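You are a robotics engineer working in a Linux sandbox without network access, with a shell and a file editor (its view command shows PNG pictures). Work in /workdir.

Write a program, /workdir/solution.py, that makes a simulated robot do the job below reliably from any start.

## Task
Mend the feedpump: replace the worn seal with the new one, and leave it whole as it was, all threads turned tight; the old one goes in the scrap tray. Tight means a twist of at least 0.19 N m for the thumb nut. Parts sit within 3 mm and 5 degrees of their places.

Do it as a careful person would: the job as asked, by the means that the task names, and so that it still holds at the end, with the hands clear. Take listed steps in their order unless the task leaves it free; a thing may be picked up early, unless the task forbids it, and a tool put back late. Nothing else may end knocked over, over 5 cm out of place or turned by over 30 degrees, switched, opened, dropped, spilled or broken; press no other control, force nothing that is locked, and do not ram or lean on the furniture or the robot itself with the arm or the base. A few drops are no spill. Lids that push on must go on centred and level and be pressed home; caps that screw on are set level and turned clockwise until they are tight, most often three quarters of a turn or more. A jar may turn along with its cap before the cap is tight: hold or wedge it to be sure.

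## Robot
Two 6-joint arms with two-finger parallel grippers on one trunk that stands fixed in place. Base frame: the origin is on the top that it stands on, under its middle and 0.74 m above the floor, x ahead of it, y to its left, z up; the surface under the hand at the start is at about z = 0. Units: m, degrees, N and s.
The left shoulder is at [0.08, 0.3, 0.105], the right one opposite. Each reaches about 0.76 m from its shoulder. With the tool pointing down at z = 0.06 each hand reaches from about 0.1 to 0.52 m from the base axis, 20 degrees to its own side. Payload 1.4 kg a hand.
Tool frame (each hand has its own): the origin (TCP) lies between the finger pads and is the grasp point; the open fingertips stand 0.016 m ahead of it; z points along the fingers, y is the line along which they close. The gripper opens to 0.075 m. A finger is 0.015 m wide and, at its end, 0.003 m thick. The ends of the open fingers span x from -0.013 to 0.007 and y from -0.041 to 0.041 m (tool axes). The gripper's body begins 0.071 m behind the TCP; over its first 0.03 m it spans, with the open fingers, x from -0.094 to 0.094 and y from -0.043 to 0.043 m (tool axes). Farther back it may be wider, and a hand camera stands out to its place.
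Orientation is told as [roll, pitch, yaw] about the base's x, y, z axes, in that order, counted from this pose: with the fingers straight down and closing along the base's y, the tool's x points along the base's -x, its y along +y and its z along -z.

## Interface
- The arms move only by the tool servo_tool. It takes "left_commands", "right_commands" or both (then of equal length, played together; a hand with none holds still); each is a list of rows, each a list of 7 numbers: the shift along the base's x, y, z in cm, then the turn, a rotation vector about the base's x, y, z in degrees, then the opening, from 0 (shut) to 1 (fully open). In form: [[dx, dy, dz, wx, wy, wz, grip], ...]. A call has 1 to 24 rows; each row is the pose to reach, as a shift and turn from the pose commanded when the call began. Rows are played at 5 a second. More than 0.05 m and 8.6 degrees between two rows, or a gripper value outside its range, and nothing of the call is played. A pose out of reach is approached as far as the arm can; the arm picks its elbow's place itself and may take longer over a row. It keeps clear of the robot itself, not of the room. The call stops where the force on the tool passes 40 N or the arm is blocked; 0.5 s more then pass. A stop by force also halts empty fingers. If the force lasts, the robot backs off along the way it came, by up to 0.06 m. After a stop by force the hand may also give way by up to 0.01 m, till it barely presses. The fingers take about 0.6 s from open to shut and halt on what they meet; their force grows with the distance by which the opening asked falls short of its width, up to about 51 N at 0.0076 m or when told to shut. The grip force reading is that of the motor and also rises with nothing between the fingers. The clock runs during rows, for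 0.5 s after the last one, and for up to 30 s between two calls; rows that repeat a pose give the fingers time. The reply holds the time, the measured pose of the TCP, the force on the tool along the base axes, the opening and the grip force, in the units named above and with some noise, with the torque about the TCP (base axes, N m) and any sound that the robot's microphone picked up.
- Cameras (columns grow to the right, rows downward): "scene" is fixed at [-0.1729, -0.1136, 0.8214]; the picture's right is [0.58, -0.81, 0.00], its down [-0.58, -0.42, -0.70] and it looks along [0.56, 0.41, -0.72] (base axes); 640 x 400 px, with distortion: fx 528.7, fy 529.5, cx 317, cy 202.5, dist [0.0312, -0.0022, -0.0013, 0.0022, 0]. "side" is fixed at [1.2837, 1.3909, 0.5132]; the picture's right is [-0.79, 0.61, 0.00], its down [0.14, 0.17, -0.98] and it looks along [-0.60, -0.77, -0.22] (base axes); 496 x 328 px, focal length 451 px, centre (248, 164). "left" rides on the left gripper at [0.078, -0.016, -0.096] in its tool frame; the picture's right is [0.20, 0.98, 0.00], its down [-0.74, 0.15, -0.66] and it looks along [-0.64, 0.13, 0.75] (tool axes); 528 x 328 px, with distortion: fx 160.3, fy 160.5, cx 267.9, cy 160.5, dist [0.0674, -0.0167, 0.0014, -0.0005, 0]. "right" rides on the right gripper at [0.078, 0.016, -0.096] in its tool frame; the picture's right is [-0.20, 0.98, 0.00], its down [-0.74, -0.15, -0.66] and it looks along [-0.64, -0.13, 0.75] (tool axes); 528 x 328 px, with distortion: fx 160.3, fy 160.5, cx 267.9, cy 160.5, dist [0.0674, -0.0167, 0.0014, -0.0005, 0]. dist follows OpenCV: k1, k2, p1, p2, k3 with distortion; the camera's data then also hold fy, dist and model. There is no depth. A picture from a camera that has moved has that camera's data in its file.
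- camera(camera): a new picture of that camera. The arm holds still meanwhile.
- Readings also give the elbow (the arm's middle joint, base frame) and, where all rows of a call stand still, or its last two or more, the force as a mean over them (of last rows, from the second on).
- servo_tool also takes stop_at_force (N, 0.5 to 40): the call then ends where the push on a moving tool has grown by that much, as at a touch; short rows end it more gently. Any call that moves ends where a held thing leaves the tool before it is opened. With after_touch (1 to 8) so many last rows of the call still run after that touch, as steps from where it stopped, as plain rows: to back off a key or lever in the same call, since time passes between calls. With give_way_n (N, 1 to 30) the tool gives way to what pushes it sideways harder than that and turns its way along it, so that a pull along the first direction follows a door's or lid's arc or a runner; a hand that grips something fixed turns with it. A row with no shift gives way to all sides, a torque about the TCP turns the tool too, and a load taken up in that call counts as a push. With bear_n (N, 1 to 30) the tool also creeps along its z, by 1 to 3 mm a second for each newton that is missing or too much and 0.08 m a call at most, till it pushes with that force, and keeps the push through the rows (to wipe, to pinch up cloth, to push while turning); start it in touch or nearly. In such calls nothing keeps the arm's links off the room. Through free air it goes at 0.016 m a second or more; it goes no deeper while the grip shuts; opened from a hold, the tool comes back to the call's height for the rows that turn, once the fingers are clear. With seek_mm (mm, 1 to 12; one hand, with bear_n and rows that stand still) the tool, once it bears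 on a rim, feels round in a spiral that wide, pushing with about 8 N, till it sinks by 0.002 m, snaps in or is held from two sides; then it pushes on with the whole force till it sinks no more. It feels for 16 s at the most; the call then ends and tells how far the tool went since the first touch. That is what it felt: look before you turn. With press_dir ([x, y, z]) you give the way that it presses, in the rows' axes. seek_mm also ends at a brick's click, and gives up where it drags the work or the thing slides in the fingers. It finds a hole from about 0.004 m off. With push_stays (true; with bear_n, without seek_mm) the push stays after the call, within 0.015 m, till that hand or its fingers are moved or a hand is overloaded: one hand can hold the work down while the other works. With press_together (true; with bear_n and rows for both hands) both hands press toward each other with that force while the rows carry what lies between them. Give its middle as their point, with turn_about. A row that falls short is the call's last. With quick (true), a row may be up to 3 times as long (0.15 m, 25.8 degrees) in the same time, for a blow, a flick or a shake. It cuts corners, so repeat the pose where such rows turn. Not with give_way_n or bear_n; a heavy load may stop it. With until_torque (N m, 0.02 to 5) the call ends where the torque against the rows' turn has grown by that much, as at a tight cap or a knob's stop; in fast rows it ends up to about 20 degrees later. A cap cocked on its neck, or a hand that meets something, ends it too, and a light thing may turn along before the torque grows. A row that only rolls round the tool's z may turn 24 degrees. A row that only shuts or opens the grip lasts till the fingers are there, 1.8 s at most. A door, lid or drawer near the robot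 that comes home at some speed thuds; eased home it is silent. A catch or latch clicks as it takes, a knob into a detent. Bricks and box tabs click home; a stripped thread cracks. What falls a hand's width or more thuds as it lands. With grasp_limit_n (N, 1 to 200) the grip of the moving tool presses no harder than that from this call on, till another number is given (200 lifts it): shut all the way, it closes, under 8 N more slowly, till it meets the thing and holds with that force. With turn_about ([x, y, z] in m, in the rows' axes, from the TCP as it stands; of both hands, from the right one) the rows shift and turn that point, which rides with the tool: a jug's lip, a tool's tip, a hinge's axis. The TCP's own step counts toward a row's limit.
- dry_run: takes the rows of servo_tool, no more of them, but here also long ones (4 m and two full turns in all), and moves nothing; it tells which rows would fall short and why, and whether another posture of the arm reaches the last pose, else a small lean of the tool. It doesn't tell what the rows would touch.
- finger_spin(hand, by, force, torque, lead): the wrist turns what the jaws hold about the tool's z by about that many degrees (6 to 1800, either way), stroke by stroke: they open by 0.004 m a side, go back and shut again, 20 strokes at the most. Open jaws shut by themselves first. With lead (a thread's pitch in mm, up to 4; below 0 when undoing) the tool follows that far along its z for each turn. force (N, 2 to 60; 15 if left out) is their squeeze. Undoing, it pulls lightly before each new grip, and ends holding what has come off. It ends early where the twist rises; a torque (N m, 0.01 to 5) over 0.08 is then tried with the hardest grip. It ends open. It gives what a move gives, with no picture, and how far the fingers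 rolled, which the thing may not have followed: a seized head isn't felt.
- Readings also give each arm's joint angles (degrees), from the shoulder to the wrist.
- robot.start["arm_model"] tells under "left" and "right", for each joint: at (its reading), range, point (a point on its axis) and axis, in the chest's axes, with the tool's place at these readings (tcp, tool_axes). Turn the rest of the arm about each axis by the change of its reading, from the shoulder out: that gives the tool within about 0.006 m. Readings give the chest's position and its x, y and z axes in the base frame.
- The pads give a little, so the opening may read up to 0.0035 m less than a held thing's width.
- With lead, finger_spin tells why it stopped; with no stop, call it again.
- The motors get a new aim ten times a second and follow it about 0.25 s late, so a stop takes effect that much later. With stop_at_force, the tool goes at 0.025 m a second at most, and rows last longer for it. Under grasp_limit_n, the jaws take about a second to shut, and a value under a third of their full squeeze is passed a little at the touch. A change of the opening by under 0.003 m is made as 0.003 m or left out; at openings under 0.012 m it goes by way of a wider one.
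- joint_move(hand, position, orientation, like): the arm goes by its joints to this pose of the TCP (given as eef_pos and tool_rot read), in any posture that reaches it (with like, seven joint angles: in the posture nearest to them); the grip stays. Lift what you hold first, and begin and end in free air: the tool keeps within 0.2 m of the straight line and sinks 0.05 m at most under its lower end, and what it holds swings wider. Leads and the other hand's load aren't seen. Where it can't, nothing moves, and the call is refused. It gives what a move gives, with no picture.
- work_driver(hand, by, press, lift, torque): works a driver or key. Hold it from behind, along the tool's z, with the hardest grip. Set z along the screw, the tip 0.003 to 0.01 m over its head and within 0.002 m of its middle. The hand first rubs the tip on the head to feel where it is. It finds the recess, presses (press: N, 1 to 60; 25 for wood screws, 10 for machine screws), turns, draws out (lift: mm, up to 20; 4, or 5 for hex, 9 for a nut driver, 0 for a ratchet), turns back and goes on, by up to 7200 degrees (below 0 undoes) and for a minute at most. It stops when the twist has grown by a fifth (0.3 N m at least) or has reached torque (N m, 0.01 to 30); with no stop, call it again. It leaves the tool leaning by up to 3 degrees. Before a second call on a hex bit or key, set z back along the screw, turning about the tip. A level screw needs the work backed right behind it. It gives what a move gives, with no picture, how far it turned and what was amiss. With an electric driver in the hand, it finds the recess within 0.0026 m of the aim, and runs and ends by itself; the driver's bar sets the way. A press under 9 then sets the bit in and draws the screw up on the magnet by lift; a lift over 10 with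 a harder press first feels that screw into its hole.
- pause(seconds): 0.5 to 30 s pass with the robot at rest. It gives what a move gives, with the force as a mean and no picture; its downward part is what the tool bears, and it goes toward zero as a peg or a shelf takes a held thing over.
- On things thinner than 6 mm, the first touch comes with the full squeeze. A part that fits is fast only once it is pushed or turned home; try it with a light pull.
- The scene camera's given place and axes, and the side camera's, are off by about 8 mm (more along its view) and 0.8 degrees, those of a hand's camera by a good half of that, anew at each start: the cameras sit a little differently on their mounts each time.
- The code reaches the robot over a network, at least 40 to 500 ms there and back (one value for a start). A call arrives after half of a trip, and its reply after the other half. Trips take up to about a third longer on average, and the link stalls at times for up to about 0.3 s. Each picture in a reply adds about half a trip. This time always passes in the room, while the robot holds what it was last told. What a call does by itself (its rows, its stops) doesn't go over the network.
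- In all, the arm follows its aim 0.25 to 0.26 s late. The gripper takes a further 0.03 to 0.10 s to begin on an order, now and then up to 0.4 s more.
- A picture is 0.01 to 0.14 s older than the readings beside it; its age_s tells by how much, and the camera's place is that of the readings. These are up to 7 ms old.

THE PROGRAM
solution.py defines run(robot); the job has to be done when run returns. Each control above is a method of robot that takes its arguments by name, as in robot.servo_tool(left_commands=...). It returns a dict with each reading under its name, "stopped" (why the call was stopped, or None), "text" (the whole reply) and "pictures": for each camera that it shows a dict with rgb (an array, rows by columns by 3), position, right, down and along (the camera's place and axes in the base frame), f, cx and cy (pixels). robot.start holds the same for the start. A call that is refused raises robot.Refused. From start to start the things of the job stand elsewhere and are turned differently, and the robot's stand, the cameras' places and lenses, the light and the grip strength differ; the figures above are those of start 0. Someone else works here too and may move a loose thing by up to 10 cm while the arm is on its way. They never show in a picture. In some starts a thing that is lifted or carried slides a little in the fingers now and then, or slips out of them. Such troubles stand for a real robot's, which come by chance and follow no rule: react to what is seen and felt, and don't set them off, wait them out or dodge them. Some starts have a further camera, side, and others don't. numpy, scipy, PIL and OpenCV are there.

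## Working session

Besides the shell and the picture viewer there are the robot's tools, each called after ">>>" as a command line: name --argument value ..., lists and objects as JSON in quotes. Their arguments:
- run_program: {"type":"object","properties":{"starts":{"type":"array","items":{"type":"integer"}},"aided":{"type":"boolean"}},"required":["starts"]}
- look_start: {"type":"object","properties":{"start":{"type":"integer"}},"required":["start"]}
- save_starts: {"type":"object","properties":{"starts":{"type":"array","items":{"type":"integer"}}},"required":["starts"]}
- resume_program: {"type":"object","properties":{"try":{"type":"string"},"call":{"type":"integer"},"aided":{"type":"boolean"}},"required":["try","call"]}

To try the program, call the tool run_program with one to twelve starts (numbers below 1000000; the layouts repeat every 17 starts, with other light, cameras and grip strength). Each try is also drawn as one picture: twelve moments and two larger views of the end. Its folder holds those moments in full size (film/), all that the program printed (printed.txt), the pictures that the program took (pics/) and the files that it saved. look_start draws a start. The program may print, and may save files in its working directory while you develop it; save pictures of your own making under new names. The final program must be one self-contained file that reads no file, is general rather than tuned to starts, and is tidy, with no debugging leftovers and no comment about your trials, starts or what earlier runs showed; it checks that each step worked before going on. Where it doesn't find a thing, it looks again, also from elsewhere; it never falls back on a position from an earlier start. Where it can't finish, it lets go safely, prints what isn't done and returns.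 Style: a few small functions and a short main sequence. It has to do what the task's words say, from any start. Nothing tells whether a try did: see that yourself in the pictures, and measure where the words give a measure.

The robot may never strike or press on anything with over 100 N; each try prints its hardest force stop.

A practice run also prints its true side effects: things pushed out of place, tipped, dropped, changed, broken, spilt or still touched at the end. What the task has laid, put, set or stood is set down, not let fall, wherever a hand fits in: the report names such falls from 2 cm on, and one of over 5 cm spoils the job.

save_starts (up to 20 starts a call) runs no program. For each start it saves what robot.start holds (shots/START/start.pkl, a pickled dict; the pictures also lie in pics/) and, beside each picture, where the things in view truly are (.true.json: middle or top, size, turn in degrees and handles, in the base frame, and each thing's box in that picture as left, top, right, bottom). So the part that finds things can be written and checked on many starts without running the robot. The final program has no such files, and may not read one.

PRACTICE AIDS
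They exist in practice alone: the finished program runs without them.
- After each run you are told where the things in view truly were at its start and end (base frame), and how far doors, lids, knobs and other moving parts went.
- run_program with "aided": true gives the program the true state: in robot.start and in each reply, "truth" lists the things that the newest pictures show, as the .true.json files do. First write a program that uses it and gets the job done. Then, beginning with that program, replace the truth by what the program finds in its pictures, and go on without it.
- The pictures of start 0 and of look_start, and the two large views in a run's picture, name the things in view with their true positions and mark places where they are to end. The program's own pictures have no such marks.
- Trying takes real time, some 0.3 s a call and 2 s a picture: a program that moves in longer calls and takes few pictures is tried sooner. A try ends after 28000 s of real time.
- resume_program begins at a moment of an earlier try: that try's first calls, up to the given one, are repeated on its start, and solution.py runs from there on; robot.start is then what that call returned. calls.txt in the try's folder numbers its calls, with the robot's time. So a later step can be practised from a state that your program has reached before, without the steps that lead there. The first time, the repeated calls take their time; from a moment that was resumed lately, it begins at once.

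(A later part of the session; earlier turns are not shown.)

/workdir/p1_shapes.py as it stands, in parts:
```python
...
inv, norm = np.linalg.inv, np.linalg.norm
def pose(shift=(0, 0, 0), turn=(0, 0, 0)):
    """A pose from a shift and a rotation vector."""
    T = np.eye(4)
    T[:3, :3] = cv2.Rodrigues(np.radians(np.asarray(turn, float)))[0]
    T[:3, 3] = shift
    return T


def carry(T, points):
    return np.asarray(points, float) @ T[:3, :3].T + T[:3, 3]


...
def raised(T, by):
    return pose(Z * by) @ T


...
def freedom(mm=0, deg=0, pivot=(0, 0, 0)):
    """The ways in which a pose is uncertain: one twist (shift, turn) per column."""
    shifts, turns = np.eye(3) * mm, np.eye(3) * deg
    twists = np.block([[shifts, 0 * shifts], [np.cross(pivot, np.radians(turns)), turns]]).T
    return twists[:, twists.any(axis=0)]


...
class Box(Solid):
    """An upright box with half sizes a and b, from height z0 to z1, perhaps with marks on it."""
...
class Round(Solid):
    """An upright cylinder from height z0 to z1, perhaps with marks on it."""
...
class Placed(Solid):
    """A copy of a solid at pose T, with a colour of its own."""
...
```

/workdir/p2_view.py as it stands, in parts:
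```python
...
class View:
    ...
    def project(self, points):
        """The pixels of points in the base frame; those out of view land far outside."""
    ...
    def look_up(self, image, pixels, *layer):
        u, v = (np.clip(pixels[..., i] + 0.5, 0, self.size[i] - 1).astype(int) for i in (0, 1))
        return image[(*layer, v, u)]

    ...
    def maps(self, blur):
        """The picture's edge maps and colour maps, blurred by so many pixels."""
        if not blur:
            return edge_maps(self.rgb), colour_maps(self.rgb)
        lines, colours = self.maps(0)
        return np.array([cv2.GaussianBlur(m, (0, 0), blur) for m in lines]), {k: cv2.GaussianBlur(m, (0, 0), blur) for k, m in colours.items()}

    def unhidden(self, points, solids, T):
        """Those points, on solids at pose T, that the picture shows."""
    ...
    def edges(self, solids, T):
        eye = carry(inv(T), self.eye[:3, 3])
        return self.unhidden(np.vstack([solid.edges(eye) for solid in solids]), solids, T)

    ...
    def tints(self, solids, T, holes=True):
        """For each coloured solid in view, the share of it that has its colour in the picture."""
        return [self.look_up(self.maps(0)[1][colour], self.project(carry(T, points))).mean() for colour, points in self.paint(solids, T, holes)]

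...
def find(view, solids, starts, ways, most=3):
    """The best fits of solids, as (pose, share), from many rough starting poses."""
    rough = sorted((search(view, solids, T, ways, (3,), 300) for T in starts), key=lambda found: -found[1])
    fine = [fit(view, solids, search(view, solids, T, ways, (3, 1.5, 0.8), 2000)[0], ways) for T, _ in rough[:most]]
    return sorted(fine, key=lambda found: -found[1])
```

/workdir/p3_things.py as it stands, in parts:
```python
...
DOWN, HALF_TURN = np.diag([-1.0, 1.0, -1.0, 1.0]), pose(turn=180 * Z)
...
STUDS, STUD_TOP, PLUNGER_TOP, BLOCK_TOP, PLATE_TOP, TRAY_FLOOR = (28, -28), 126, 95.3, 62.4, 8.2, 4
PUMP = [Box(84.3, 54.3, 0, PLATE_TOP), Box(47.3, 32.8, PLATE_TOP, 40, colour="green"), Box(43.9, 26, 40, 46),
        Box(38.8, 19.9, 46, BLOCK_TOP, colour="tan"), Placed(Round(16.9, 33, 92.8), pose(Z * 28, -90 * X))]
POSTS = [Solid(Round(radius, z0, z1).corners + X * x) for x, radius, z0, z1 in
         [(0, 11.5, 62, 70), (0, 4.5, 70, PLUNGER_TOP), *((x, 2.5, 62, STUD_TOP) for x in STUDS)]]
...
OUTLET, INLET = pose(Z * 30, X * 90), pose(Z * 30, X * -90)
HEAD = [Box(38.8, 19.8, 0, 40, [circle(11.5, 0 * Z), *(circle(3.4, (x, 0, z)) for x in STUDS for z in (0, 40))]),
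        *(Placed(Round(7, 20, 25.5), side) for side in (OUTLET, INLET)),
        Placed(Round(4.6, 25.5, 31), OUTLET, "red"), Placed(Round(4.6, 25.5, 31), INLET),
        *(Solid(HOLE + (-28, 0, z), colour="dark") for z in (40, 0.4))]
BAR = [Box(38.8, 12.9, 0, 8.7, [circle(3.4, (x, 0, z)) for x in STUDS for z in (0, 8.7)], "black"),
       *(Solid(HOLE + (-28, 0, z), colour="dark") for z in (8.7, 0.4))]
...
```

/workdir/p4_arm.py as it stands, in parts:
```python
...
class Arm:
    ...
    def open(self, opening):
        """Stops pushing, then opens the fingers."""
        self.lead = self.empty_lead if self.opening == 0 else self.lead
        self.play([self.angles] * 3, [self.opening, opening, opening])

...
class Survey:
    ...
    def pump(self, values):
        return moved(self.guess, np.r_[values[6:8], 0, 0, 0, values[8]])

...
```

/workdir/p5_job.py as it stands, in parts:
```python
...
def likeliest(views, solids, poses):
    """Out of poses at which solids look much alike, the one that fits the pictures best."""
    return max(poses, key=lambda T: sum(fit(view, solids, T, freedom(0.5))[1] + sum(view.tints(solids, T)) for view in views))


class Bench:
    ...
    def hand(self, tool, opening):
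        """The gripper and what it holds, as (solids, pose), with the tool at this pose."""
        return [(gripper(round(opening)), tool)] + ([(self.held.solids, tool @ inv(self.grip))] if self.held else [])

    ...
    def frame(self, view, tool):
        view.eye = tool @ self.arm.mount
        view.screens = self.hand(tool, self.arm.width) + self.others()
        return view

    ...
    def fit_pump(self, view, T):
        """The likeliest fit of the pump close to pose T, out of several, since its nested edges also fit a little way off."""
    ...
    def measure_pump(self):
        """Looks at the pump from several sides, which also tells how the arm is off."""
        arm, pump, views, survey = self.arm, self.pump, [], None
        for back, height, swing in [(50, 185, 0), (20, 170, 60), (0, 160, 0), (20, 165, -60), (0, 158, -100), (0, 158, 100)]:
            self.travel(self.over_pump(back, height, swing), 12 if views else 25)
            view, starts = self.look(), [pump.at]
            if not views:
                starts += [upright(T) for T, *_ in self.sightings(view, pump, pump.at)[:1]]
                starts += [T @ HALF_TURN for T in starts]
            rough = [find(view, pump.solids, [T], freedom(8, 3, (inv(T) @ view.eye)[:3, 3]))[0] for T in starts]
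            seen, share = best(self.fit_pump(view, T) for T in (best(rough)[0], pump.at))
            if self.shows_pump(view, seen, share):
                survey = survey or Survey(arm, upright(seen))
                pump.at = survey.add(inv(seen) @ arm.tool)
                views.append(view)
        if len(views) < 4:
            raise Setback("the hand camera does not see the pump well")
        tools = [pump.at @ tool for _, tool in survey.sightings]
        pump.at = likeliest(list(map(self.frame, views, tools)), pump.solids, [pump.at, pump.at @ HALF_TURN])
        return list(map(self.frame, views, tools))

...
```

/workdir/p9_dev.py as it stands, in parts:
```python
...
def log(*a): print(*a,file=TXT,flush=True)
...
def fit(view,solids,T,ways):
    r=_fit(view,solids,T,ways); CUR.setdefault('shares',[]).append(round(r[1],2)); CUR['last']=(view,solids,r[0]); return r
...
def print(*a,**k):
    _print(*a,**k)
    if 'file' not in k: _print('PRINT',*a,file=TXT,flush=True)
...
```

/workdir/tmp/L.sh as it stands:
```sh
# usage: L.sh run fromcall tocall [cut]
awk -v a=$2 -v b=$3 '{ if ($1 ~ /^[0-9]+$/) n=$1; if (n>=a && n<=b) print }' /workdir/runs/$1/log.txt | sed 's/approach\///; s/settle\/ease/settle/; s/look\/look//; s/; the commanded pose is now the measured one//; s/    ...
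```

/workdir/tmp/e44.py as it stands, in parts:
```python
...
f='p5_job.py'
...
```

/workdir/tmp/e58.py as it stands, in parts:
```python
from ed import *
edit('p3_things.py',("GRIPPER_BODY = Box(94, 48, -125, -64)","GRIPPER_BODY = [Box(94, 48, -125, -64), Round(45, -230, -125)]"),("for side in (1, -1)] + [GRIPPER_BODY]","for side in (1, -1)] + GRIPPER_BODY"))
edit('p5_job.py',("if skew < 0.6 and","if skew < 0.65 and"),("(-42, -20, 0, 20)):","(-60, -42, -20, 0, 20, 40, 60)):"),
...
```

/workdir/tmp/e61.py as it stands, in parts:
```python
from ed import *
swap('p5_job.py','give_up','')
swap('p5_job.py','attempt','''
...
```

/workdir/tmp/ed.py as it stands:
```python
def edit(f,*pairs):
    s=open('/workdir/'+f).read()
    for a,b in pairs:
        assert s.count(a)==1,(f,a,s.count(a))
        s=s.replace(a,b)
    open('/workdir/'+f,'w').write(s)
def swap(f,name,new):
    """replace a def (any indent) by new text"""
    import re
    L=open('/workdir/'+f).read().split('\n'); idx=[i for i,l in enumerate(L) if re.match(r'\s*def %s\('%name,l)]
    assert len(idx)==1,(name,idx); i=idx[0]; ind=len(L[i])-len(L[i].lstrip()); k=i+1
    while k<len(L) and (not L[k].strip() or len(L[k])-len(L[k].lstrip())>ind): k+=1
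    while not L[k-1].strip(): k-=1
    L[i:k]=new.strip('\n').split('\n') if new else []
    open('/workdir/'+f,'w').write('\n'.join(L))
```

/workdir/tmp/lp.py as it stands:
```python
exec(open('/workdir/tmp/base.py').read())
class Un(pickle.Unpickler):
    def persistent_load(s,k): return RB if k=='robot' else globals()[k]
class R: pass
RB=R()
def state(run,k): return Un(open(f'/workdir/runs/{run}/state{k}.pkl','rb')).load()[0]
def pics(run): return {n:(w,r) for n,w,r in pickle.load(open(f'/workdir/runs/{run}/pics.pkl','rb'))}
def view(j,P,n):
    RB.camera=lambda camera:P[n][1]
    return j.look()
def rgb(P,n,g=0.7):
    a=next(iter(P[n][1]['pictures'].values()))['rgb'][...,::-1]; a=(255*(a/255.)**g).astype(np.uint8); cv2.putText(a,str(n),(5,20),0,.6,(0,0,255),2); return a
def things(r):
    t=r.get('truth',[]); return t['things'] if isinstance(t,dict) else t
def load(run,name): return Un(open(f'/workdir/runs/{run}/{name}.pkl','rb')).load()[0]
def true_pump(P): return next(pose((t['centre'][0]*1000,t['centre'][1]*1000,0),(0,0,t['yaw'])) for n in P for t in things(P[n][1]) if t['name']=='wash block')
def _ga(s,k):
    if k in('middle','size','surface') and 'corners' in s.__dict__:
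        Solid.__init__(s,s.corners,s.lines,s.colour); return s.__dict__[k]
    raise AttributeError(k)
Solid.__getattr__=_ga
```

View /workdir/tmp/a.png

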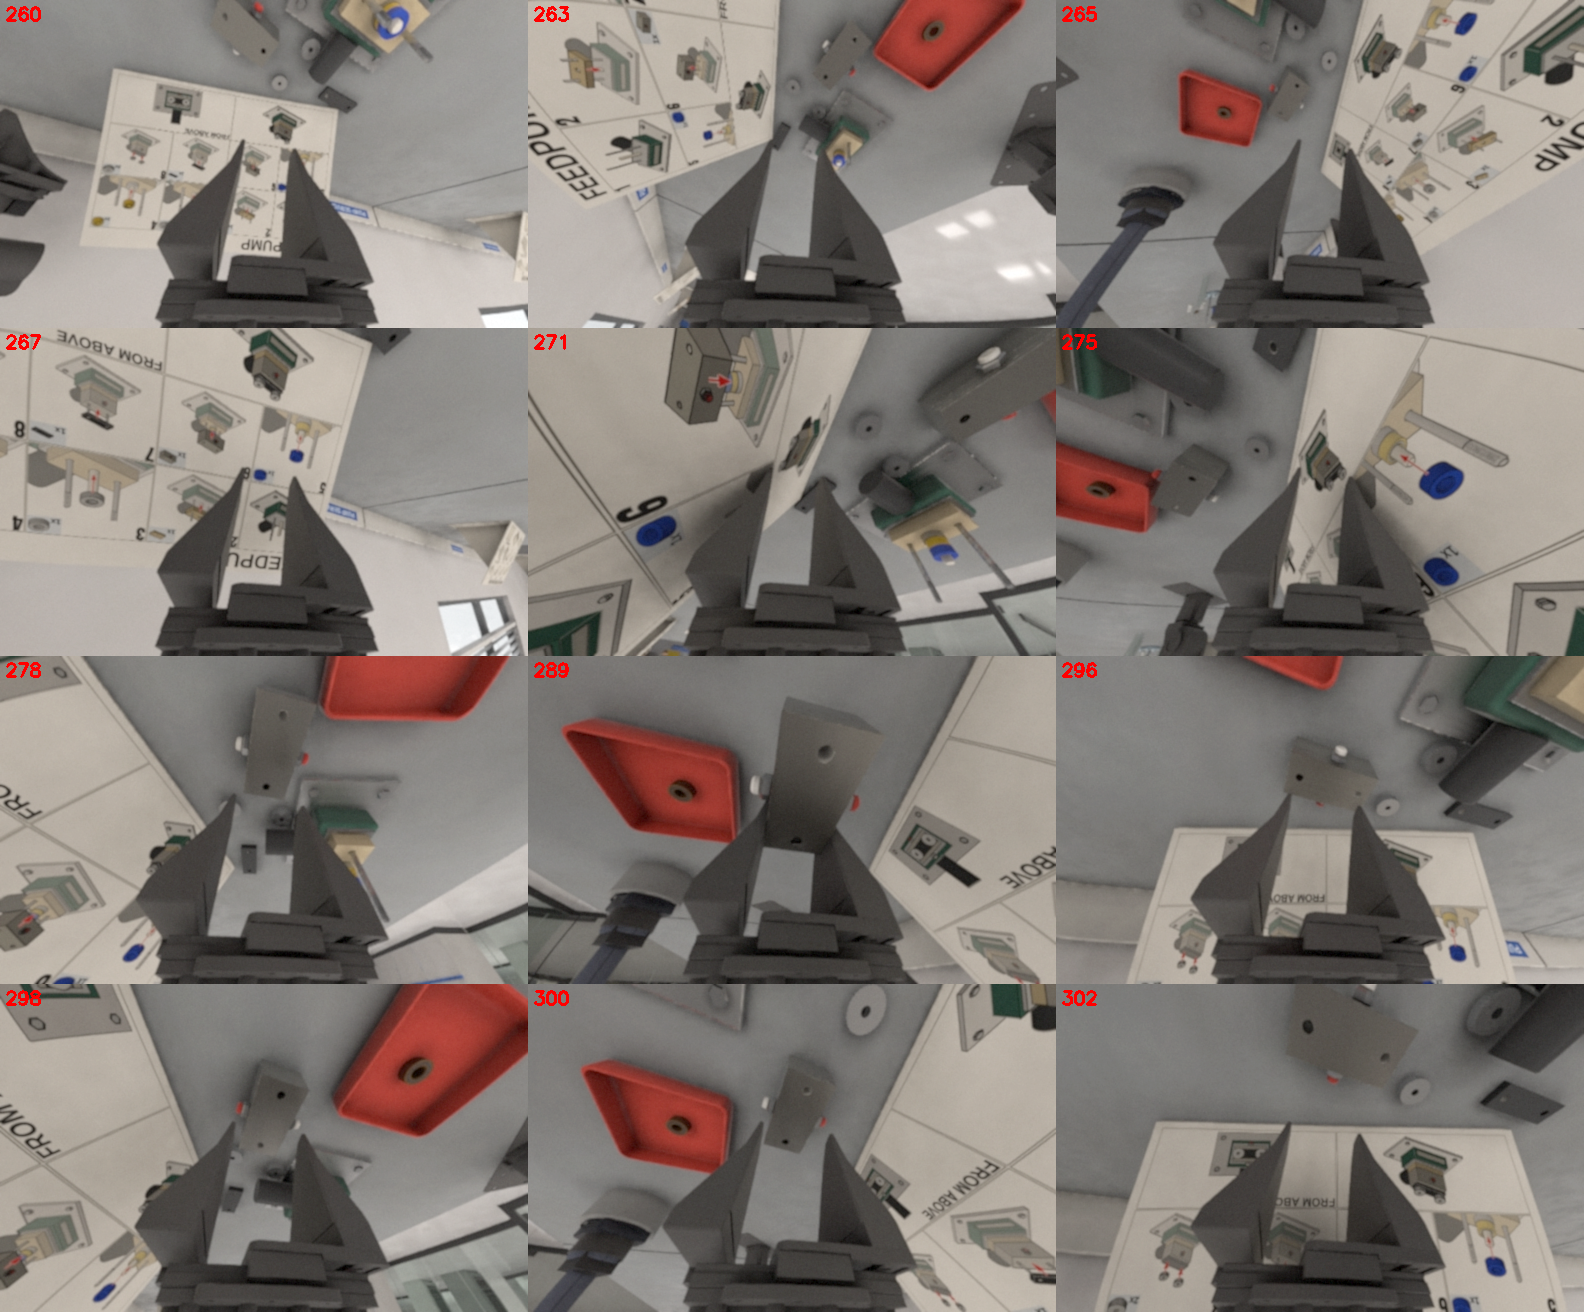

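View /workdir/tmp/b.png

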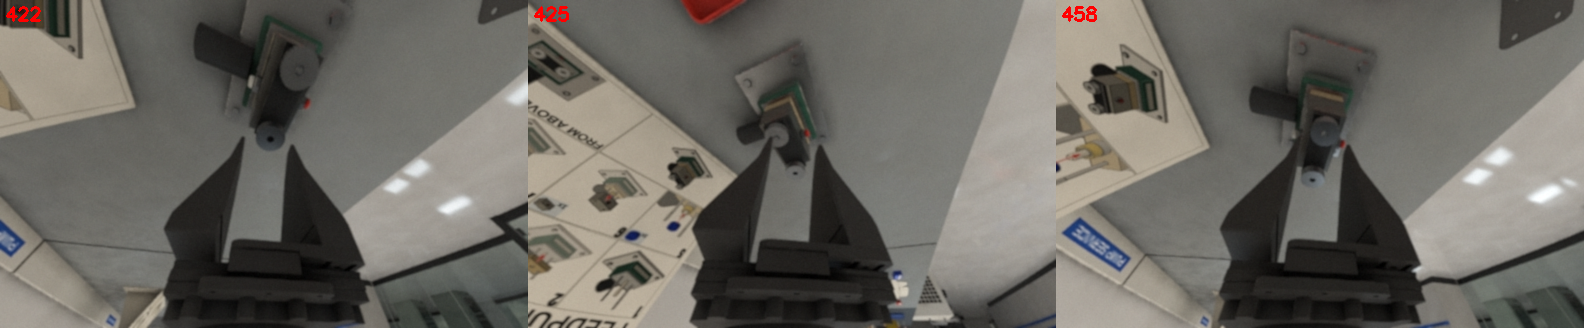

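```bash
cd /workdir/tmp && sh L.sh 036_start249 0 24 170 "settle lead|travel/go|/settle|touch_down/ease"; grep -h "hunt scrap tray" ../runs/03[1-6]_*/log.txt | awk '{print ($5<0 || $5=="[" && $6<0 || $5 ~ /\[-/) ? "flip" : "ok"}' | sort | uniq -c; grep -l "hunt scrap tray \[ *-" ../runs/03[1-6]_*/log.txt
```

```text
/workdir/runs/036_start249
==== step 0 find the things call 0 cpu 1
1 PIC begin/spot_pump 
2 PIC begin/spot_pump 
3 PIC begin/spot_pump 
4 PIC begin/spot_pump 
 . spot_pump [372.2 238.3] [0.4, 0.35, 0.7, 0.76, 0.76, 0.7]
5 t26 begin/rise/move [-57.4 -22.3 177.1][ -0.8 -7.6 135.8] F [0 0 0] w75.2 g0 
6 PIC begin/find_mount/look 
 . find_mount 0.94 [ 76.4 -16. -87.6]
8 PIC begin/measure_pump/ 
 . fit_pump 0.50 [ 0.2 -0.1 0.3 0. 0. -0. ]
 . fit_pump 0.16 [-1.4 0.4 -0.1 0.2 0.2 0.3]
10 PIC begin/measure_pump/ 
 . fit_pump 0.49 [ 0. -0.1 -0.1 0. 0. -0. ]
 . fit_pump 0.48 [-0.3 3.7 -0.3 -0.6 -0.1 -0.3]
12 PIC begin/measure_pump/ 
 . fit_pump 0.44 [-0.3 -0. -0.4 0.1 -0. -0.2]
 . fit_pump 0.44 [-1.1 -1.7 -1. 0.4 0.1 0.3]
14 PIC begin/measure_pump/ 
 . fit_pump 0.51 [-0. 0. 0. -0. 0. -0.]
 . fit_pump 0.51 [-0.3 -0.6 0. -0.1 -0.2 -0. ]
16 PIC begin/measure_pump/ 
 . fit_pump 0.49 [-0.1 -0.1 0.1 -0. -0. -0. ]
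 . fit_pump 0.49 [ 0.1 0.2 -0.8 0.1 -0.4 0.2]
19 PIC begin/measure_pump/ 
 . fit_pump 0.50 [-0.1 -0.5 -0.3 0.2 -0. -0.1]
 . fit_pump 0.50 [-0.6 1.5 0.7 -0.6 0.2 -0.6]
 . measure_pump [351.9 236. ] 6 views, offsets [ 0.1 -1.5 1.1 0.2 -0.2 2.6]
 . rank 4 leads [-205. -2. -4.] t0 1.64; [-201. -1. -2.] t0 1.63;
 . hunt scrap tray [-204.9 -2.1 0. ][0. 0. 0.3]
 . rank 16 leads [290. 76. -1.] t0 1.49; [289. 77. 0.] t0 1.46;
 . hunt new seal [290.4 76.4 0. ][ 0. 0. -33.1]
==== step 1 take off the thumb nut call 19 cpu 67
23 PIC free/unscrew/spin/surround/see_pump/ 
 . fit_pump 0.45 [-0.1 -1.4 -0.4 -0.4 0.5 0.1]
      3 flip
     66 ok
../runs/033_start221/log.txt
../runs/036_start248/log.txt
../runs/036_start249/log.txt
```

```bash
cd /workdir/tmp && cat > t8.py <<'EOF'
exec(open('lp.py').read())
import sys
CAP=[Placed(Round(4.6,25.5,31),raised(OUTLET,62.2),"red")]
MOTOR=[Placed(Round(16.9, 33, 92.8), pose(Z * 28, -90 * X),"black")]
for run in sys.argv[1:]:
    j=state(run,1); P=pics(run); ns=[n for n in P if 'begin/measure_pump' in P[n][0]]
    flip=(inv(j.pump.at)@j.tray.at)[0,3]<0
    T0=j.pump.at@HALF_TURN if flip else j.pump.at
    out=[]
    for n in ns:
        v=view(j,P,n); 
        j.arm.bias=np.zeros(6); v=j.frame(v,j.arm.tool); seen,sh=j.fit_pump(v,j.pump.at); v=j.frame(v,j.pump.at@inv(seen)@j.arm.tool)
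        row=[]
        for T in (T0,T0@HALF_TURN):
            s=fit(v,j.pump.solids,T,freedom(0.5))[1]; t=sum(v.tints(j.pump.solids,T))
            def col(sol):
                pts=v.unhidden(sol.surface,j.pump.solids,T)
                return (v.look_up(v.maps(0)[1][sol.colour],v.project(carry(T,pts))).mean() if len(pts)>3 else np.nan), len(pts)
            e=v.unhidden(MOTOR[0].edges(carry(inv(T),v.eye[:3,3])),j.pump.solids,T)
            row+=[s,t,col(CAP[0])[0],col(MOTOR[0])[0],len(e)]
        out.append(row)
    out=np.array(out); print(run,'FLIP' if flip else '', np.nanmean(out,axis=0))
    if flip: print(out)
EOF
time python3 t8.py 036_start248 036_start249 036_start240 036_start244 036_start270 2>&1 | grep -v Warn
```

```text
036_start248 FLIP [  0.47   0.83   0.29   0.98  91.17   0.44   0.89   0.     0.22 125.  ]
[[  0.47   1.     0.3    0.97  73.     0.44   1.05   0.     0.26 142.  ]
 [  0.5    0.71   0.07   1.   146.     0.45   0.79   0.     0.01  93.  ]
 [  0.45   0.83   0.29   1.    93.     0.42   0.85   0.     0.45 166.  ]
 [  0.51   1.03   0.55   0.93  54.     0.46   1.13   0.     0.29 146.  ]
 [  0.45   0.53   0.56   0.99  57.     0.41   0.62   0.     0.32 142.  ]
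 [  0.47   0.9    0.     1.   124.     0.44   0.91   0.     0.01  61.  ]]
036_start249 FLIP [  0.49   0.86   0.39   0.98  87.17   0.44   0.9    0.     0.17 128.67]
[[  0.5    0.86   0.42   0.95  60.     0.45   0.94   0.     0.31 146.  ]
 [  0.48   1.11   0.13   1.   131.     0.43   1.09   0.     0.06 126.  ]
 [  0.44   0.67   0.53   1.    59.     0.4    0.79   0.     0.23 140.  ]
 [  0.51   1.15   0.6    0.97  55.     0.45   1.27   0.     0.22 166.  ]
 [  0.49   0.84   0.6    0.99  80.     0.46   0.83   0.     0.19 141.  ]
 [  0.51   0.52   0.04   1.   138.     0.47   0.51   0.     0.02  53.  ]]
036_start240  [  0.62   0.71   0.38   0.89  81.67   0.57   0.73   0.     0.14 136.67]
036_start244  [  0.67   0.78   0.44   0.98  92.5    0.61   0.83   0.     0.18 126.67]
036_start270  [  0.63   0.84   0.44   0.99  89.     0.58   0.85   0.     0.22 131.67]
real	0m55.834s
user	0m59.819s
sys	0m0.619s
```

```bash
cd /workdir/tmp && cat > e62.py <<'EOF'
from ed import *
edit('p3_things.py',
("""PUMP = [Box(84.3, 54.3, 0, PLATE_TOP), Box(47.3, 32.8, PLATE_TOP, 40, colour="green"), Box(43.9, 26, 40, 46),
        Box(38.8, 19.9, 46, BLOCK_TOP, colour="tan"), Placed(Round(16.9, 33, 92.8), pose(Z * 28, -90 * X))]
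""","""MOTOR = Round(16.9, 33, 92.8), pose(Z * 28, -90 * X)
PUMP = [Box(84.3, 54.3, 0, PLATE_TOP), Box(47.3, 32.8, PLATE_TOP, 40, colour="green"), Box(43.9, 26, 40, 46),
        Box(38.8, 19.9, 46, BLOCK_TOP, colour="tan"), Placed(*MOTOR)]
"""),
("""BAR = [Box(""","""ONE_SIDED = [Placed(*MOTOR, "black"), Placed(HEAD[3], pose(Z * BLOCK_TOP), "red")]
BAR = [Box("""))
edit('p5_job.py',
("likeliest(list(map(self.frame, views, tools)), pump.solids, [","likeliest(list(map(self.frame, views, tools)), ONE_SIDED, ["))
EOF
python3 e62.py; cat > t8.py <<'EOF'
exec(open('lp.py').read())
import sys
for run in sys.argv[1:]:
  try:
    j=state(run,1); P=pics(run); ns=[n for n in P if 'begin/measure_pump' in P[n][0]]
    flip=(inv(j.pump.at)@j.tray.at)[0,3]<0
    T0=j.pump.at@HALF_TURN if flip else j.pump.at
    res=[]
    j.things=[j.pump]; j.obstacles=[]; j.arm.bias=np.zeros(6)
    for at in (T0,T0@HALF_TURN):
        j.pump.at=at; vs=[view(j,P,n) for n in ns]
        res+=[np.mean([fit(v,ONE_SIDED,T,freedom(0.5))[1]+sum(v.tints(ONE_SIDED,T)) for v in vs]) for T in (T0,T0@HALF_TURN)]
    print(run[-8:],'FLIP' if flip else '',np.array(res),flush=True)
  except Exception as e: print(run,repr(e))
EOF
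cd ../runs; R=$(ls -d 03[346]_*); cd ../tmp; (python3 t8.py $(echo "$R" | head -18) > o1.txt 2>&1 &  python3 t8.py $(echo "$R" | tail -18) > o2.txt 2>&1; wait); cat o1.txt o2.txt | paste - -
```

```text
start202  [1.81 0.34 1.79 0.34]	start219  [1.86 0.42 1.86 0.42]
start221 FLIP [1.61 0.33 1.61 0.33]	start222  [1.79 0.4  1.81 0.4 ]
start223  [1.78 0.36 1.83 0.36]	start224  [1.62 0.4  1.62 0.4 ]
start225  [1.81 0.34 1.81 0.34]	start226  [1.76 0.38 1.76 0.37]
start227  [1.74 0.35 1.76 0.35]	start228  [1.78 0.43 1.78 0.43]
start229  [1.87 0.32 1.88 0.32]	start236  [1.79 0.35 1.79 0.35]
start221  [1.92 0.41 1.95 0.41]	start223  [2.05 0.46 2.09 0.46]
start230  [2.09 0.51 2.15 0.51]	start231  [1.99 0.53 2.01 0.53]
start232  [2.03 0.39 2.02 0.4 ]	start233  [2.17 0.37 2.2  0.37]
start234  [1.94 0.34 2.04 0.32]	start235  [2.13 0.53 2.16 0.52]
start237  [1.96 0.44 1.95 0.44]	start238  [2.04 0.42 2.05 0.42]
start239  [2.21 0.47 2.23 0.47]	start253  [1.78 0.25 1.85 0.24]
start240  [1.89 0.39 1.91 0.39]	start241  [2.24 0.48 2.24 0.48]
start242  [1.93 0.45 1.97 0.45]	start243  [2.06 0.38 2.08 0.38]
start244  [2.19 0.44 2.21 0.45]	start245  [1.99 0.4  2.01 0.4 ]
start246  [2.07 0.37 2.1  0.37]	start247  [2.01 0.37 2.07 0.36]
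start248 FLIP [1.84 0.46 1.85 0.46]	start249 FLIP [1.98 0.39 2.   0.4 ]
start250  [2.17 0.43 2.22 0.43]	start270  [2.21 0.46 2.22 0.45]
```

```bash
cd /workdir/tmp && sh L.sh 036_start270 19 215 150 "settle lead|travel/go|/settle|touch_down/ease|fit_pump|PIC" | awk '!/spin \[/ || NR%6==0 || /stopped/' | head -70
```

```text
 . measure_pump [234.7 -88.7] 6 views, offsets [-0. -1.7 2. -0.8 0.6 -2.8]
 . rank 10 leads [199. 2. -1.] t0 2.02; [202. -0. 0.] t0 2.01;
 . hunt scrap tray [199.4 2. 0. ][ 0. 0. 89.4]
 . rank 27 leads [-235. -14. 1.] t0 2.41; [-235. -13. -0.] t0 2.41;
 . hunt new seal [-234.9 -13.9 0. ][ 0. 0. 94.2]
==== step 1 take off the thumb nut call 19 cpu 69
30 t127 free/unscrew/spin [ 25.2 1.3 131.4][ 0.1 0.2 31. ] F [3 2 1] w38.2 g0 
36 t147 free/unscrew/spin [ 25.9 2.3 131.8][-0.1 -0. 31.1] F [3 3 2] w37.4 g0 
42 t166 free/unscrew/spin [ 26.2 -0.4 130.3][-0.3 -0. 31.1] F [2 2 2] w37.7 g0 
48 t185 free/unscrew/spin [ 25.2 0. 131. ][-0.3 -0. 30.9] F [3 2 2] w38.0 g0 
49 t187 free/unscrew/spin [ 26.5 -1.9 131.5][-0.4 0. 36. ] F [0 1 0] w24.7 g34 stopped in row 4 (right hand): the torque grew by the amount asked ['st
50 t188 free/unscrew/spin/open [ 26.7 -1.8 131.5][-0.4 0. 36. ] F [ 1 -1 0] w37.7 g0 
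51 t192 free/unscrew/spin/back_off/ease [ 26.2 -1.6 155.4][-0.2 0. 35.8] F [0 1 0] w37.7 g0 
56 t204 free/unscrew/comes_off/grasp/hold/hold/shut [ 28.2 -0.5 137.4][-0.1 0.1 45.1] F [0 1 0] w24.2 g57 
 . hold thumb nut part in tool [-0.2 0. 20. ]
57 t207 free/unscrew/comes_off/ease [ 28.9 -0.9 138.4][-1.4 -0.1 45. ] F [ -3 -2 -11] w24.2 g58 
58 t208 free/unscrew/comes_off/leave_fitted/let_go/open [ 28.6 -0.5 138. ][-1.4 -0.2 45.2] F [ 0 0 -1] w37.2 g0 
59 t210 free/unscrew/comes_off/leave_fitted/let_go/rise/move [ 28.6 0.5 162.2][-0.8 -0.4 45.2] F [-4 -1 -3] w37.2 g0 
67 t232 free/unscrew/spin [ 24.8 2.5 131.9][ 0. 0.5 31.1] F [2 2 2] w38.0 g0 
73 t250 free/unscrew/spin [ 25.1 2.2 131.6][ 0.1 0.5 31. ] F [1 2 2] w38.0 g0 
74 t251 free/unscrew/spin [ 28.5 -0.5 131.4][-0.4 0.3 35.3] F [1 1 0] w24.7 g30 stopped in row 4 (right hand): the torque grew by the amount asked ['s
75 t253 free/unscrew/spin/open [ 28.5 -0.7 131.3][-0.5 0.2 35.4] F [0 0 0] w37.7 g0 
76 t256 free/unscrew/spin/back_off/ease [ 27.6 -0.8 155.9][-0.2 0.4 35.4] F [ 0 -1 0] w37.7 g0 
84 t277 free/unscrew/comes_off/grasp/hold/hold/shut [ 27.9 -0.1 137.7][-0.1 0.2 44.9] F [-2 -1 0] w24.2 g57 
 . hold thumb nut part in tool [-0.2 0. 20.3]
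85 t280 free/unscrew/comes_off/ease [ 28.5 -0.3 139. ][-1.3 0.1 45.1] F [-2 0 -7] w24.2 g57 
86 t281 free/unscrew/comes_off/leave_fitted/let_go/open [ 28.3 -0. 138.6][-1.3 -0. 45.1] F [-1 0 0] w37.2 g0 
87 t282 free/unscrew/comes_off/leave_fitted/let_go/rise/move [ 28.4 0.1 162.8][-0.8 -0.1 45.1] F [-1 0 -2] w37.2 g0 
95 t304 free/unscrew/spin [ 25.6 3.3 132.2][ 0.1 -0.1 30.8] F [3 2 2] w38.5 g0 
98 t312 free/unscrew/spin [ 28.7 -0.4 132.2][-0.2 -0.3 41.5] F [1 1 2] w24.7 g34 stopped in row 4 (right hand): the torque grew by the amount asked ['
99 t313 free/unscrew/spin/open [ 28.6 -0.3 132. ][-0.1 -0.3 41.5] F [2 1 2] w37.7 g0 
100 t316 free/unscrew/spin/back_off/ease [ 27.5 -0.8 155.6][ 0.2 -0.1 41.4] F [-1 0 -1] w37.7 g0 
105 t329 free/unscrew/comes_off/grasp/hold/hold/shut [ 27.8 -0.7 137.1][-0.1 0. 44.9] F [0 2 1] w24.4 g57 
 . hold thumb nut part in tool [-0.7 0. 19.7]
106 t332 free/unscrew/comes_off/ease [ 28.5 -1. 138. ][-1.3 -0. 45.5] F [-3 2 -7] w24.4 g57 
107 t333 free/unscrew/comes_off/leave_fitted/let_go/open [ 28. -0.5 137.6][-1.2 -0.1 45.5] F [2 2 0] w37.4 g0 
108 t334 free/unscrew/comes_off/leave_fitted/let_go/rise/move [ 27.8 -0.7 159.2][-0.9 -0.1 45.6] F [-2 -1 -2] w37.4 g0 
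115 t353 free/unscrew/spin [ 25.8 0.1 132. ][-0.1 0.3 31.2] F [3 1 2] w37.7 g0 
121 t372 free/unscrew/spin [ 25.8 0.2 132.9][ 0. 0.4 31.5] F [2 3 1] w37.7 g0 
127 t391 free/unscrew/spin [ 25.2 0.8 132. ][-0.1 0.5 31.5] F [1 2 1] w38.2 g0 
132 t404 free/unscrew/spin [ 27.5 -1.1 131.9][ 0. 0.4 37.5] F [1 1 1] w24.7 g31 stopped in row 4 (right hand): the torque grew by the amount asked ['s
133 t406 free/unscrew/spin/open [ 27.6 -1.3 131.8][ 0. 0.4 37.6] F [ 1 -1 0] w37.7 g0 
134 t409 free/unscrew/spin/back_off/ease [ 26.8 -2.3 156. ][ 0. 0.5 37.8] F [ 0 -1 -1] w37.7 g0 
139 t421 free/unscrew/comes_off/grasp/hold/hold/shut [ 28.3 -0.7 136.9][-0.1 -0.1 44.9] F [-3 0 0] w24.2 g57 
 . hold thumb nut part in tool [-0.3 0. 19.5]
140 t424 free/unscrew/comes_off/ease [ 28.6 -0.8 138.1][-1.7 0. 45.3] F [-2 0 -6] w24.2 g57 
141 t426 free/unscrew/comes_off/leave_fitted/let_go/open [ 28.1 -0.7 137.7][-1.6 -0.1 45.4] F [ 0 0 -1] w37.2 g0 
142 t427 free/unscrew/comes_off/leave_fitted/let_go/rise/move [ 27.1 -0. 162.1][-1. -0.2 45.5] F [-3 -2 -2] w37.2 g0 
152 t454 free/unscrew/spin [ 25.6 0.1 132. ][ 0.1 0.4 31.3] F [3 3 2] w37.7 g0 
158 t473 free/unscrew/spin [ 26.6 0.2 132.1][-0.1 0.3 31.2] F [2 1 1] w38.2 g0 
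159 t474 free/unscrew/spin [ 28.1 -0.8 131.6][-0. 0.3 38.5] F [-1 0 0] w25.0 g31 stopped in row 4 (right hand): the torque grew by the amount asked ['
160 t476 free/unscrew/spin/open [ 28. -0.9 131.6][ 0.1 0.2 38.6] F [0 0 0] w38.0 g0 
161 t479 free/unscrew/spin/back_off/ease [ 27.1 -1.7 155.7][ 0.2 0.1 38.9] F [0 0 0] w38.0 g0 
166 t491 free/unscrew/comes_off/grasp/hold/hold/shut [ 28. -0.8 137.9][-0. -0.1 45. ] F [0 0 0] w24.7 g57 
 . hold thumb nut part in tool [-0.6 0. 20.5]
167 t494 free/unscrew/comes_off/ease [ 28.2 -0.7 138.6][-1.2 -0.1 45.3] F [-2 0 -7] w24.7 g57 
168 t496 free/unscrew/comes_off/leave_fitted/let_go/open [ 27.7 -1. 138.4][-1.2 -0.2 45.4] F [ 0 -1 0] w37.7 g0 
169 t497 free/unscrew/comes_off/leave_fitted/let_go/rise/move [ 27. -0.3 162.1][-0.6 -0.3 45.5] F [-2 -1 -1] w37.7 g0 
177 t518 free/unscrew/spin [ 25.9 0.8 131.9][-0. -0.1 31.5] F [1 1 1] w38.0 g0 
183 t537 free/unscrew/spin [ 24.6 3. 132.2][ 0.2 -0.1 31. ] F [3 3 2] w38.5 g0 
189 t556 free/unscrew/spin [ 26.2 -0.7 131.7][-0. 0.1 31.4] F [2 2 1] w38.5 g0 
190 t557 free/unscrew/spin [ 28.7 0.6 131.9][-0. -0.7 45.1] F [2 0 2] w24.4 g32 stopped in row 5 (right hand): the torque grew by the amount asked ['s
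191 t559 free/unscrew/spin/open [ 28.7 0.3 131.9][-0. -0.7 45.2] F [0 0 1] w38.5 g0 
192 t562 free/unscrew/spin/back_off/ease [ 27.4 -1.9 155.3][-0.1 -0.1 45.3] F [1 0 0] w38.5 g0 
197 t574 free/unscrew/comes_off/grasp/hold/hold/shut [ 28. -0.2 137.6][ 0. 0.1 44.7] F [-1 1 0] w24.2 g57 
 . hold thumb nut part in tool [-0.2 -0. 20.2]
198 t577 free/unscrew/comes_off/ease [ 28.5 -0.3 138.4][-1.3 -0.1 45.3] F [-2 0 -8] w24.2 g57 
199 t579 free/unscrew/comes_off/leave_fitted/let_go/open [ 28.1 -0.1 138. ][-1.2 -0.2 45.5] F [ 0 0 -1] w37.2 g0 
200 t580 free/unscrew/comes_off/leave_fitted/let_go/rise/move [ 26.8 1. 161.6][-0.4 -0.3 45.6] F [-2 -2 -2] w37.2 g0 
PRINT take off the thumb nut: a thumb nut does not come off
```

```bash
cd /workdir/tmp; for r in 036_start270 034_start253 033_start202 033_start219 033_start236 036_start240 036_start246 036_start250; do echo "$r: $(awk '/==== step/ {k=$3} $3 ~ /spin$/ {n[k]++} /comes_off\/ease/ {c[k]++} END {for (i=1;i<15;i++) if (n[i]) printf "step%d:%d strokes/%d pulls  ", i, n[i]/2, c[i]}' ../runs/$r/log.txt)"; done; sh L.sh 036_start270 22 36 130 "settle lead|PIC"; echo ...; sh L.sh 036_start270 201 250 130 "settle lead|travel/go|/settle|touch_down/ease|fit_pump|PIC" | head -40
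```

```text
036_start270: step1:73 strokes/10 pulls  step2:15 strokes/1 pulls  step11:9 strokes/0 pulls  step12:9 strokes/0 pulls  
034_start253: step1:36 strokes/4 pulls  step2:15 strokes/1 pulls  
033_start202: step1:27 strokes/2 pulls  step2:15 strokes/1 pulls  step11:9 strokes/0 pulls  step12:10 strokes/0 pulls  
033_start219: step1:15 strokes/1 pulls  step2:15 strokes/1 pulls  step11:9 strokes/0 pulls  step12:10 strokes/0 pulls  
033_start236: step1:15 strokes/1 pulls  step2:15 strokes/1 pulls  step11:9 strokes/0 pulls  step12:10 strokes/0 pulls  
036_start240: step1:15 strokes/1 pulls  step2:15 strokes/1 pulls  step11:9 strokes/0 pulls  step12:9 strokes/0 pulls  
036_start246: step1:15 strokes/1 pulls  step2:15 strokes/1 pulls  step11:9 strokes/0 pulls  step12:9 strokes/0 pulls  
036_start250: step1:15 strokes/1 pulls  step2:15 strokes/1 pulls  step11:9 strokes/0 pulls  step12:9 strokes/0 pulls  
22 t102 free/unscrew/spin/surround/settle [ 28.1 -0.7 155.2][ 0. -0. 30.7] F [-2 -1 -1] w38.0 g0 
 . fit_pump 0.63 [ 0.4 1.3 1.3 0.1 -0. -0.1]
24 t107 free/unscrew/spin/surround/settle [ 28.2 0.6 131.7][-0. 0.1 30.8] F [0 0 0] w38.0 g0 
25 t110 free/unscrew/spin [ 26.5 -0.4 133.4][ 0. -0.5 -120.5] F [ 0 -1 1] w25.0 g34 
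26 t114 free/unscrew/spin [ 24.2 1.6 131.7][ 0.3 0.3 31.1] F [2 2 1] w38.0 g0 
27 t117 free/unscrew/spin [ 28.3 2.1 133.2][ 0.4 0.1 -120.6] F [1 1 0] w24.7 g33 
28 t120 free/unscrew/spin [ 26.2 2.2 130.9][-0.1 -0.3 31.1] F [2 1 1] w37.7 g0 
29 t123 free/unscrew/spin [ 27. 0.5 132.8][ 0.1 -0.4 -120.3] F [3 4 2] w24.2 g33 
30 t127 free/unscrew/spin [ 25.2 1.3 131.4][ 0.1 0.2 31. ] F [3 2 1] w38.2 g0 
31 t130 free/unscrew/spin [ 27.2 1.6 133.1][ 0.1 0.2 -120.5] F [4 3 3] w24.4 g33 
32 t134 free/unscrew/spin [ 25.9 1.8 131.6][-0.1 -0.2 31.3] F [0 0 0] w38.5 g0 
33 t138 free/unscrew/spin [ 27.5 1. 132.9][ 0.3 -0.3 -120.5] F [1 1 0] w24.4 g32 
34 t140 free/unscrew/spin [ 24.9 1. 131.1][-0.2 0.2 31.2] F [1 1 1] w38.5 g0 
35 t144 free/unscrew/spin [ 27.4 1.6 132.6][ 0.1 0. -120.2] F [2 3 3] w24.4 g33 
36 t147 free/unscrew/spin [ 25.9 2.3 131.8][-0.1 -0. 31.1] F [3 3 2] w37.4 g0 
...
201 t581 recover/get_clear/open [ 26.3 1.4 161.6][-0.2 -0.3 45.6] F [0 0 0] w48.4 g0 
202 t585 recover/get_clear/back_off/ease [ 26.5 1.7 185.6][ 4.8 -0.3 45.5] F [ 0 -1 0] w48.4 g0 
207 t598 free/unscrew/spin [ 26.6 0.3 134. ][ 0.4 -0.6 -120. ] F [ 0 -2 0] w25.0 g34 
208 t600 free/unscrew/spin [ 26. 1.3 130.9][-0.3 0.1 31. ] F [2 1 0] w38.0 g0 
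209 t602 free/unscrew/spin [ 28. -0.7 130.2][-0.4 0.2 36.2] F [1 2 2] w25.0 g31 stopped in row 4 (right hand): the torque grew by 
210 t604 free/unscrew/spin/open [ 27.9 -0.8 130.1][-0.4 0.1 36.3] F [1 1 0] w38.0 g0 
211 t607 free/unscrew/spin/back_off/ease [ 27.4 -1.4 153.9][-0.3 0. 36.5] F [-1 -1 0] w38.0 g0 
216 t619 free/unscrew/comes_off/grasp/hold/hold/shut [ 28.5 -0.2 137.8][-0.1 -0.1 44.9] F [-1 -1 0] w24.2 g57 
 . hold thumb nut part in tool [ 0.3 0. 20.4]
217 t622 free/unscrew/comes_off/ease [ 28.9 -0.2 138.6][-1.3 -0.2 45.4] F [-2 0 -8] w24.2 g57 
218 t624 free/unscrew/comes_off/leave_fitted/let_go/open [ 28.2 -0.3 138.3][-1.2 -0.3 45.6] F [1 0 1] w37.2 g0 
219 t625 free/unscrew/comes_off/leave_fitted/let_go/rise/move [ 28.3 0.5 162.3][-0.7 -0.4 45.5] F [-2 -1 -2] w37.2 g0 
224 t637 free/unscrew/spin [ 26.9 0.8 132.9][ 0.7 -0.4 -120.4] F [2 2 1] w25.0 g34 
225 t640 free/unscrew/spin [ 25.7 1.5 132.8][-0.1 0.1 31. ] F [3 1 2] w38.0 g0 
226 t642 free/unscrew/spin [ 28.9 0. 132.5][-0.4 -0.1 36.8] F [2 0 2] w24.4 g29 stopped in row 4 (right hand): the torque grew by 
227 t643 free/unscrew/spin/open [ 29.1 0.2 132.4][-0.4 -0. 36.6] F [0 0 1] w38.5 g0 
228 t646 free/unscrew/spin/back_off/ease [ 27.7 -1. 155.7][-0.2 0.3 36.3] F [ 0 0 -1] w38.5 g0 
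233 t659 free/unscrew/comes_off/grasp/hold/hold/shut [ 28. -0.1 137.9][ 0. 0.1 45. ] F [2 0 1] w24.2 g57 
 . hold thumb nut part in tool [-0.1 -0. 20.5]
234 t662 free/unscrew/comes_off/ease [ 28.7 -0.5 138.6][-1.1 0. 45.1] F [-2 -1 -8] w24.2 g57 
235 t663 free/unscrew/comes_off/leave_fitted/let_go/open [ 28.4 0.1 138.5][-1. -0.1 45.2] F [1 1 0] w37.2 g0 
236 t664 free/unscrew/comes_off/leave_fitted/let_go/rise/move [ 27.8 0.1 162.5][-0.4 -0.1 45.3] F [-2 -2 -3] w37.2 g0 
241 t677 free/unscrew/spin [ 26.1 0.1 132.5][ 0.3 -0.5 -120.1] F [2 3 2] w24.7 g33 
242 t680 free/unscrew/spin [ 26.3 -0.7 131.6][-0.2 0.3 31.2] F [2 2 2] w37.7 g0 
243 t683 free/unscrew/spin [ 26.6 1.6 132.8][ 0.2 -0.3 -120. ] F [2 3 1] w24.7 g33 
244 t686 free/unscrew/spin [ 26.1 0.3 132. ][ 0.1 0.3 31.3] F [ 0 -1 -1] w37.7 g0 
245 t689 free/unscrew/spin [ 26.9 1.5 133.3][ 0.1 -0.2 -119.8] F [2 2 2] w24.4 g34 
246 t692 free/unscrew/spin [ 25.4 2.4 131.9][ 0.2 0.1 31.4] F [2 2 1] w38.5 g0 
247 t695 free/unscrew/spin [ 26.8 0.8 132.6][ 0.2 -0.1 -119.8] F [-1 0 0] w24.2 g33 
248 t698 free/unscrew/spin [ 25.4 1.9 131.7][ 0.2 0.1 31.5] F [3 2 2] w38.2 g0 
249 t701 free/unscrew/spin [ 26.2 1. 133.2][ 0.3 -0.2 -120. ] F [2 2 2] w24.2 g34 
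250 t705 free/unscrew/spin [ 25.6 0.6 131.3][ 0.3 0.3 31.4] F [2 2 3] w38.2 g0 
```

```bash
cd /workdir/tmp && cat > t9.py <<'EOF'
exec(open('lp.py').read())
import sys
for run in sys.argv[1:]:
    j=state(run,1); P=pics(run); n2=load(run,'state2') if 0 else None
    last=pickle.load(open(f'/workdir/runs/{run}/pics.pkl','rb'))
    end=Un(open(f'/workdir/runs/{run}/state2.pkl','rb')).load()[1]
    nut=j.nuts[0]; out=[]; ims=[]
    for n in [n for n in P if 'see_pump' in P[n][0] and 'unscrew' in P[n][0] and n<end]:
        j.arm.bias=np.zeros(6); v=view(j,P,n); seen,sh=j.fit_pump(v,j.pump.at); tool=j.pump.at@inv(seen)@j.arm.tool; v=j.frame(v,tool)
        v.screens=j.hand(tool,38); home=j.pump.at@nut.home
        at,share=find(v,nut.solids[:1],[raised(home,3)],freedom((0.3,0.3,3)))[0]
        out.append('%d:%.1f(%.2f)'%(n,(at-home)[2,3],share))
    print(run,' '.join(out))
EOF
python3 t9.py 036_start270 & python3 t9.py 034_start253 033_start202; wait; grep -n "spin " ../runs/036_start270/log.txt | awk '$1+0<400' | grep -c .; grep -E "out of reach|row" ../runs/036_start270/log.txt | head -3 | cut -c1-420
```

```text
034_start253 30:0.3(0.52) 63:5.6(0.59) 71:5.9(0.58) 80:6.7(0.63) 88:6.4(0.60) 108:6.1(0.58) 116:6.3(0.55) 152:6.0(0.54)
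033_start202 23:-0.1(0.62) 54:5.7(0.73) 64:6.0(0.67) 100:6.0(0.73)
036_start270 23:0.0(0.52) 54:6.3(0.78) 62:6.0(0.64) 79:6.0(0.79) 90:5.6(0.66) 103:6.0(0.75) 111:5.9(0.67) 137:6.1(0.74) 145:6.2(0.67) 164:6.1(0.76) 172:5.9(0.64) 195:6.0(0.77) 205:6.1(0.67) 214:6.1(0.76) 222:5.6(0.64) 231:5.9(0.74) 239:5.6(0.66) 264:6.0(0.76) 273:6.0(0.70) 308:6.6(0.80)
147
49 t187 free/unscrew/spin [ 26.5  -1.9 131.5][-0.4  0.  36. ] F [0 1 0] w24.7 g34 stopped in row 4 (right hand): the torque grew by the amount asked; the commanded pose is now the measured one ['stopped in row 4 (right hand): the torque grew by the amount asked; the commanded pose is now the measured one']
74 t251 free/unscrew/spin [ 28.5  -0.5 131.4][-0.4  0.3 35.3] F [1 1 0] w24.7 g30 stopped in row 4 (right hand): the torque grew by the amount asked; the commanded pose is now the measured one ['stopped in row 4 (right hand): the torque grew by the amount asked; the commanded pose is now the measured one']
98 t312 free/unscrew/spin [ 28.7  -0.4 132.2][-0.2 -0.3 41.5] F [1 1 2] w24.7 g34 stopped in row 4 (right hand): the torque grew by the amount asked; the commanded pose is now the measured one ['stopped in row 4 (right hand): the torque grew by the amount asked; the commanded pose is now the measured one']
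```

```bash
cd /workdir/runs && python3 - <<'EOF'
import glob,re,numpy as np
rows=[]
for d in sorted(glob.glob('03[1-6]_start*')):
    last='';a=[];m=[]
    for l in open(d+'/log.txt'):
        if ' PIC ' in l: last=l.split()[2]
        elif '. fit_pump' in l:
            s=float(l.split()[2])
            if last.rstrip('/look').endswith('see_pump') or last.endswith('see_pump/look/look'): a.append(s)
            elif 'begin/measure_pump' in last: m.append(s)
    if a and m:
        m=np.array(m[:12]).reshape(-1,2).max(1) if len(m)>=12 else np.array(m)
        rows.append((min(a),d,np.median(a),np.sort(m)[:3]))
for r in sorted(rows,key=lambda r:r[0])[:12]: print(r)
print(len(rows))
EOF
grep -l "pump was not where" 0[23]*/printed.txt
```

```text
(0.35, '036_start248', np.float64(0.43), array([0.45, 0.45, 0.46]))
(0.38, '036_start249', np.float64(0.47), array([0.44, 0.49, 0.49]))
(0.4, '036_start242', np.float64(0.49), array([0.47, 0.49, 0.5 ]))
(0.42, '034_start237', np.float64(0.475), array([0.4 , 0.42, 0.44]))
(0.45, '033_start227', np.float64(0.5), array([0.47, 0.5 , 0.51]))
(0.45, '036_start245', np.float64(0.49), array([0.5 , 0.51, 0.51]))
(0.46, '035_start36', np.float64(0.49), array([0.49, 0.49, 0.51]))
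(0.47, '032_start215', np.float64(0.57), array([0.56, 0.58, 0.59]))
(0.48, '033_start221', np.float64(0.53), array([0.5 , 0.53, 0.54]))
(0.48, '034_start221', np.float64(0.58), array([0.54, 0.54, 0.57]))
(0.48, '034_start232', np.float64(0.56), array([0.52, 0.53, 0.55]))
(0.51, '031_start211', np.float64(0.615), array([0.6 , 0.62, 0.63]))
69
030_start38/printed.txt
036_start248/printed.txt
036_start249/printed.txt
```

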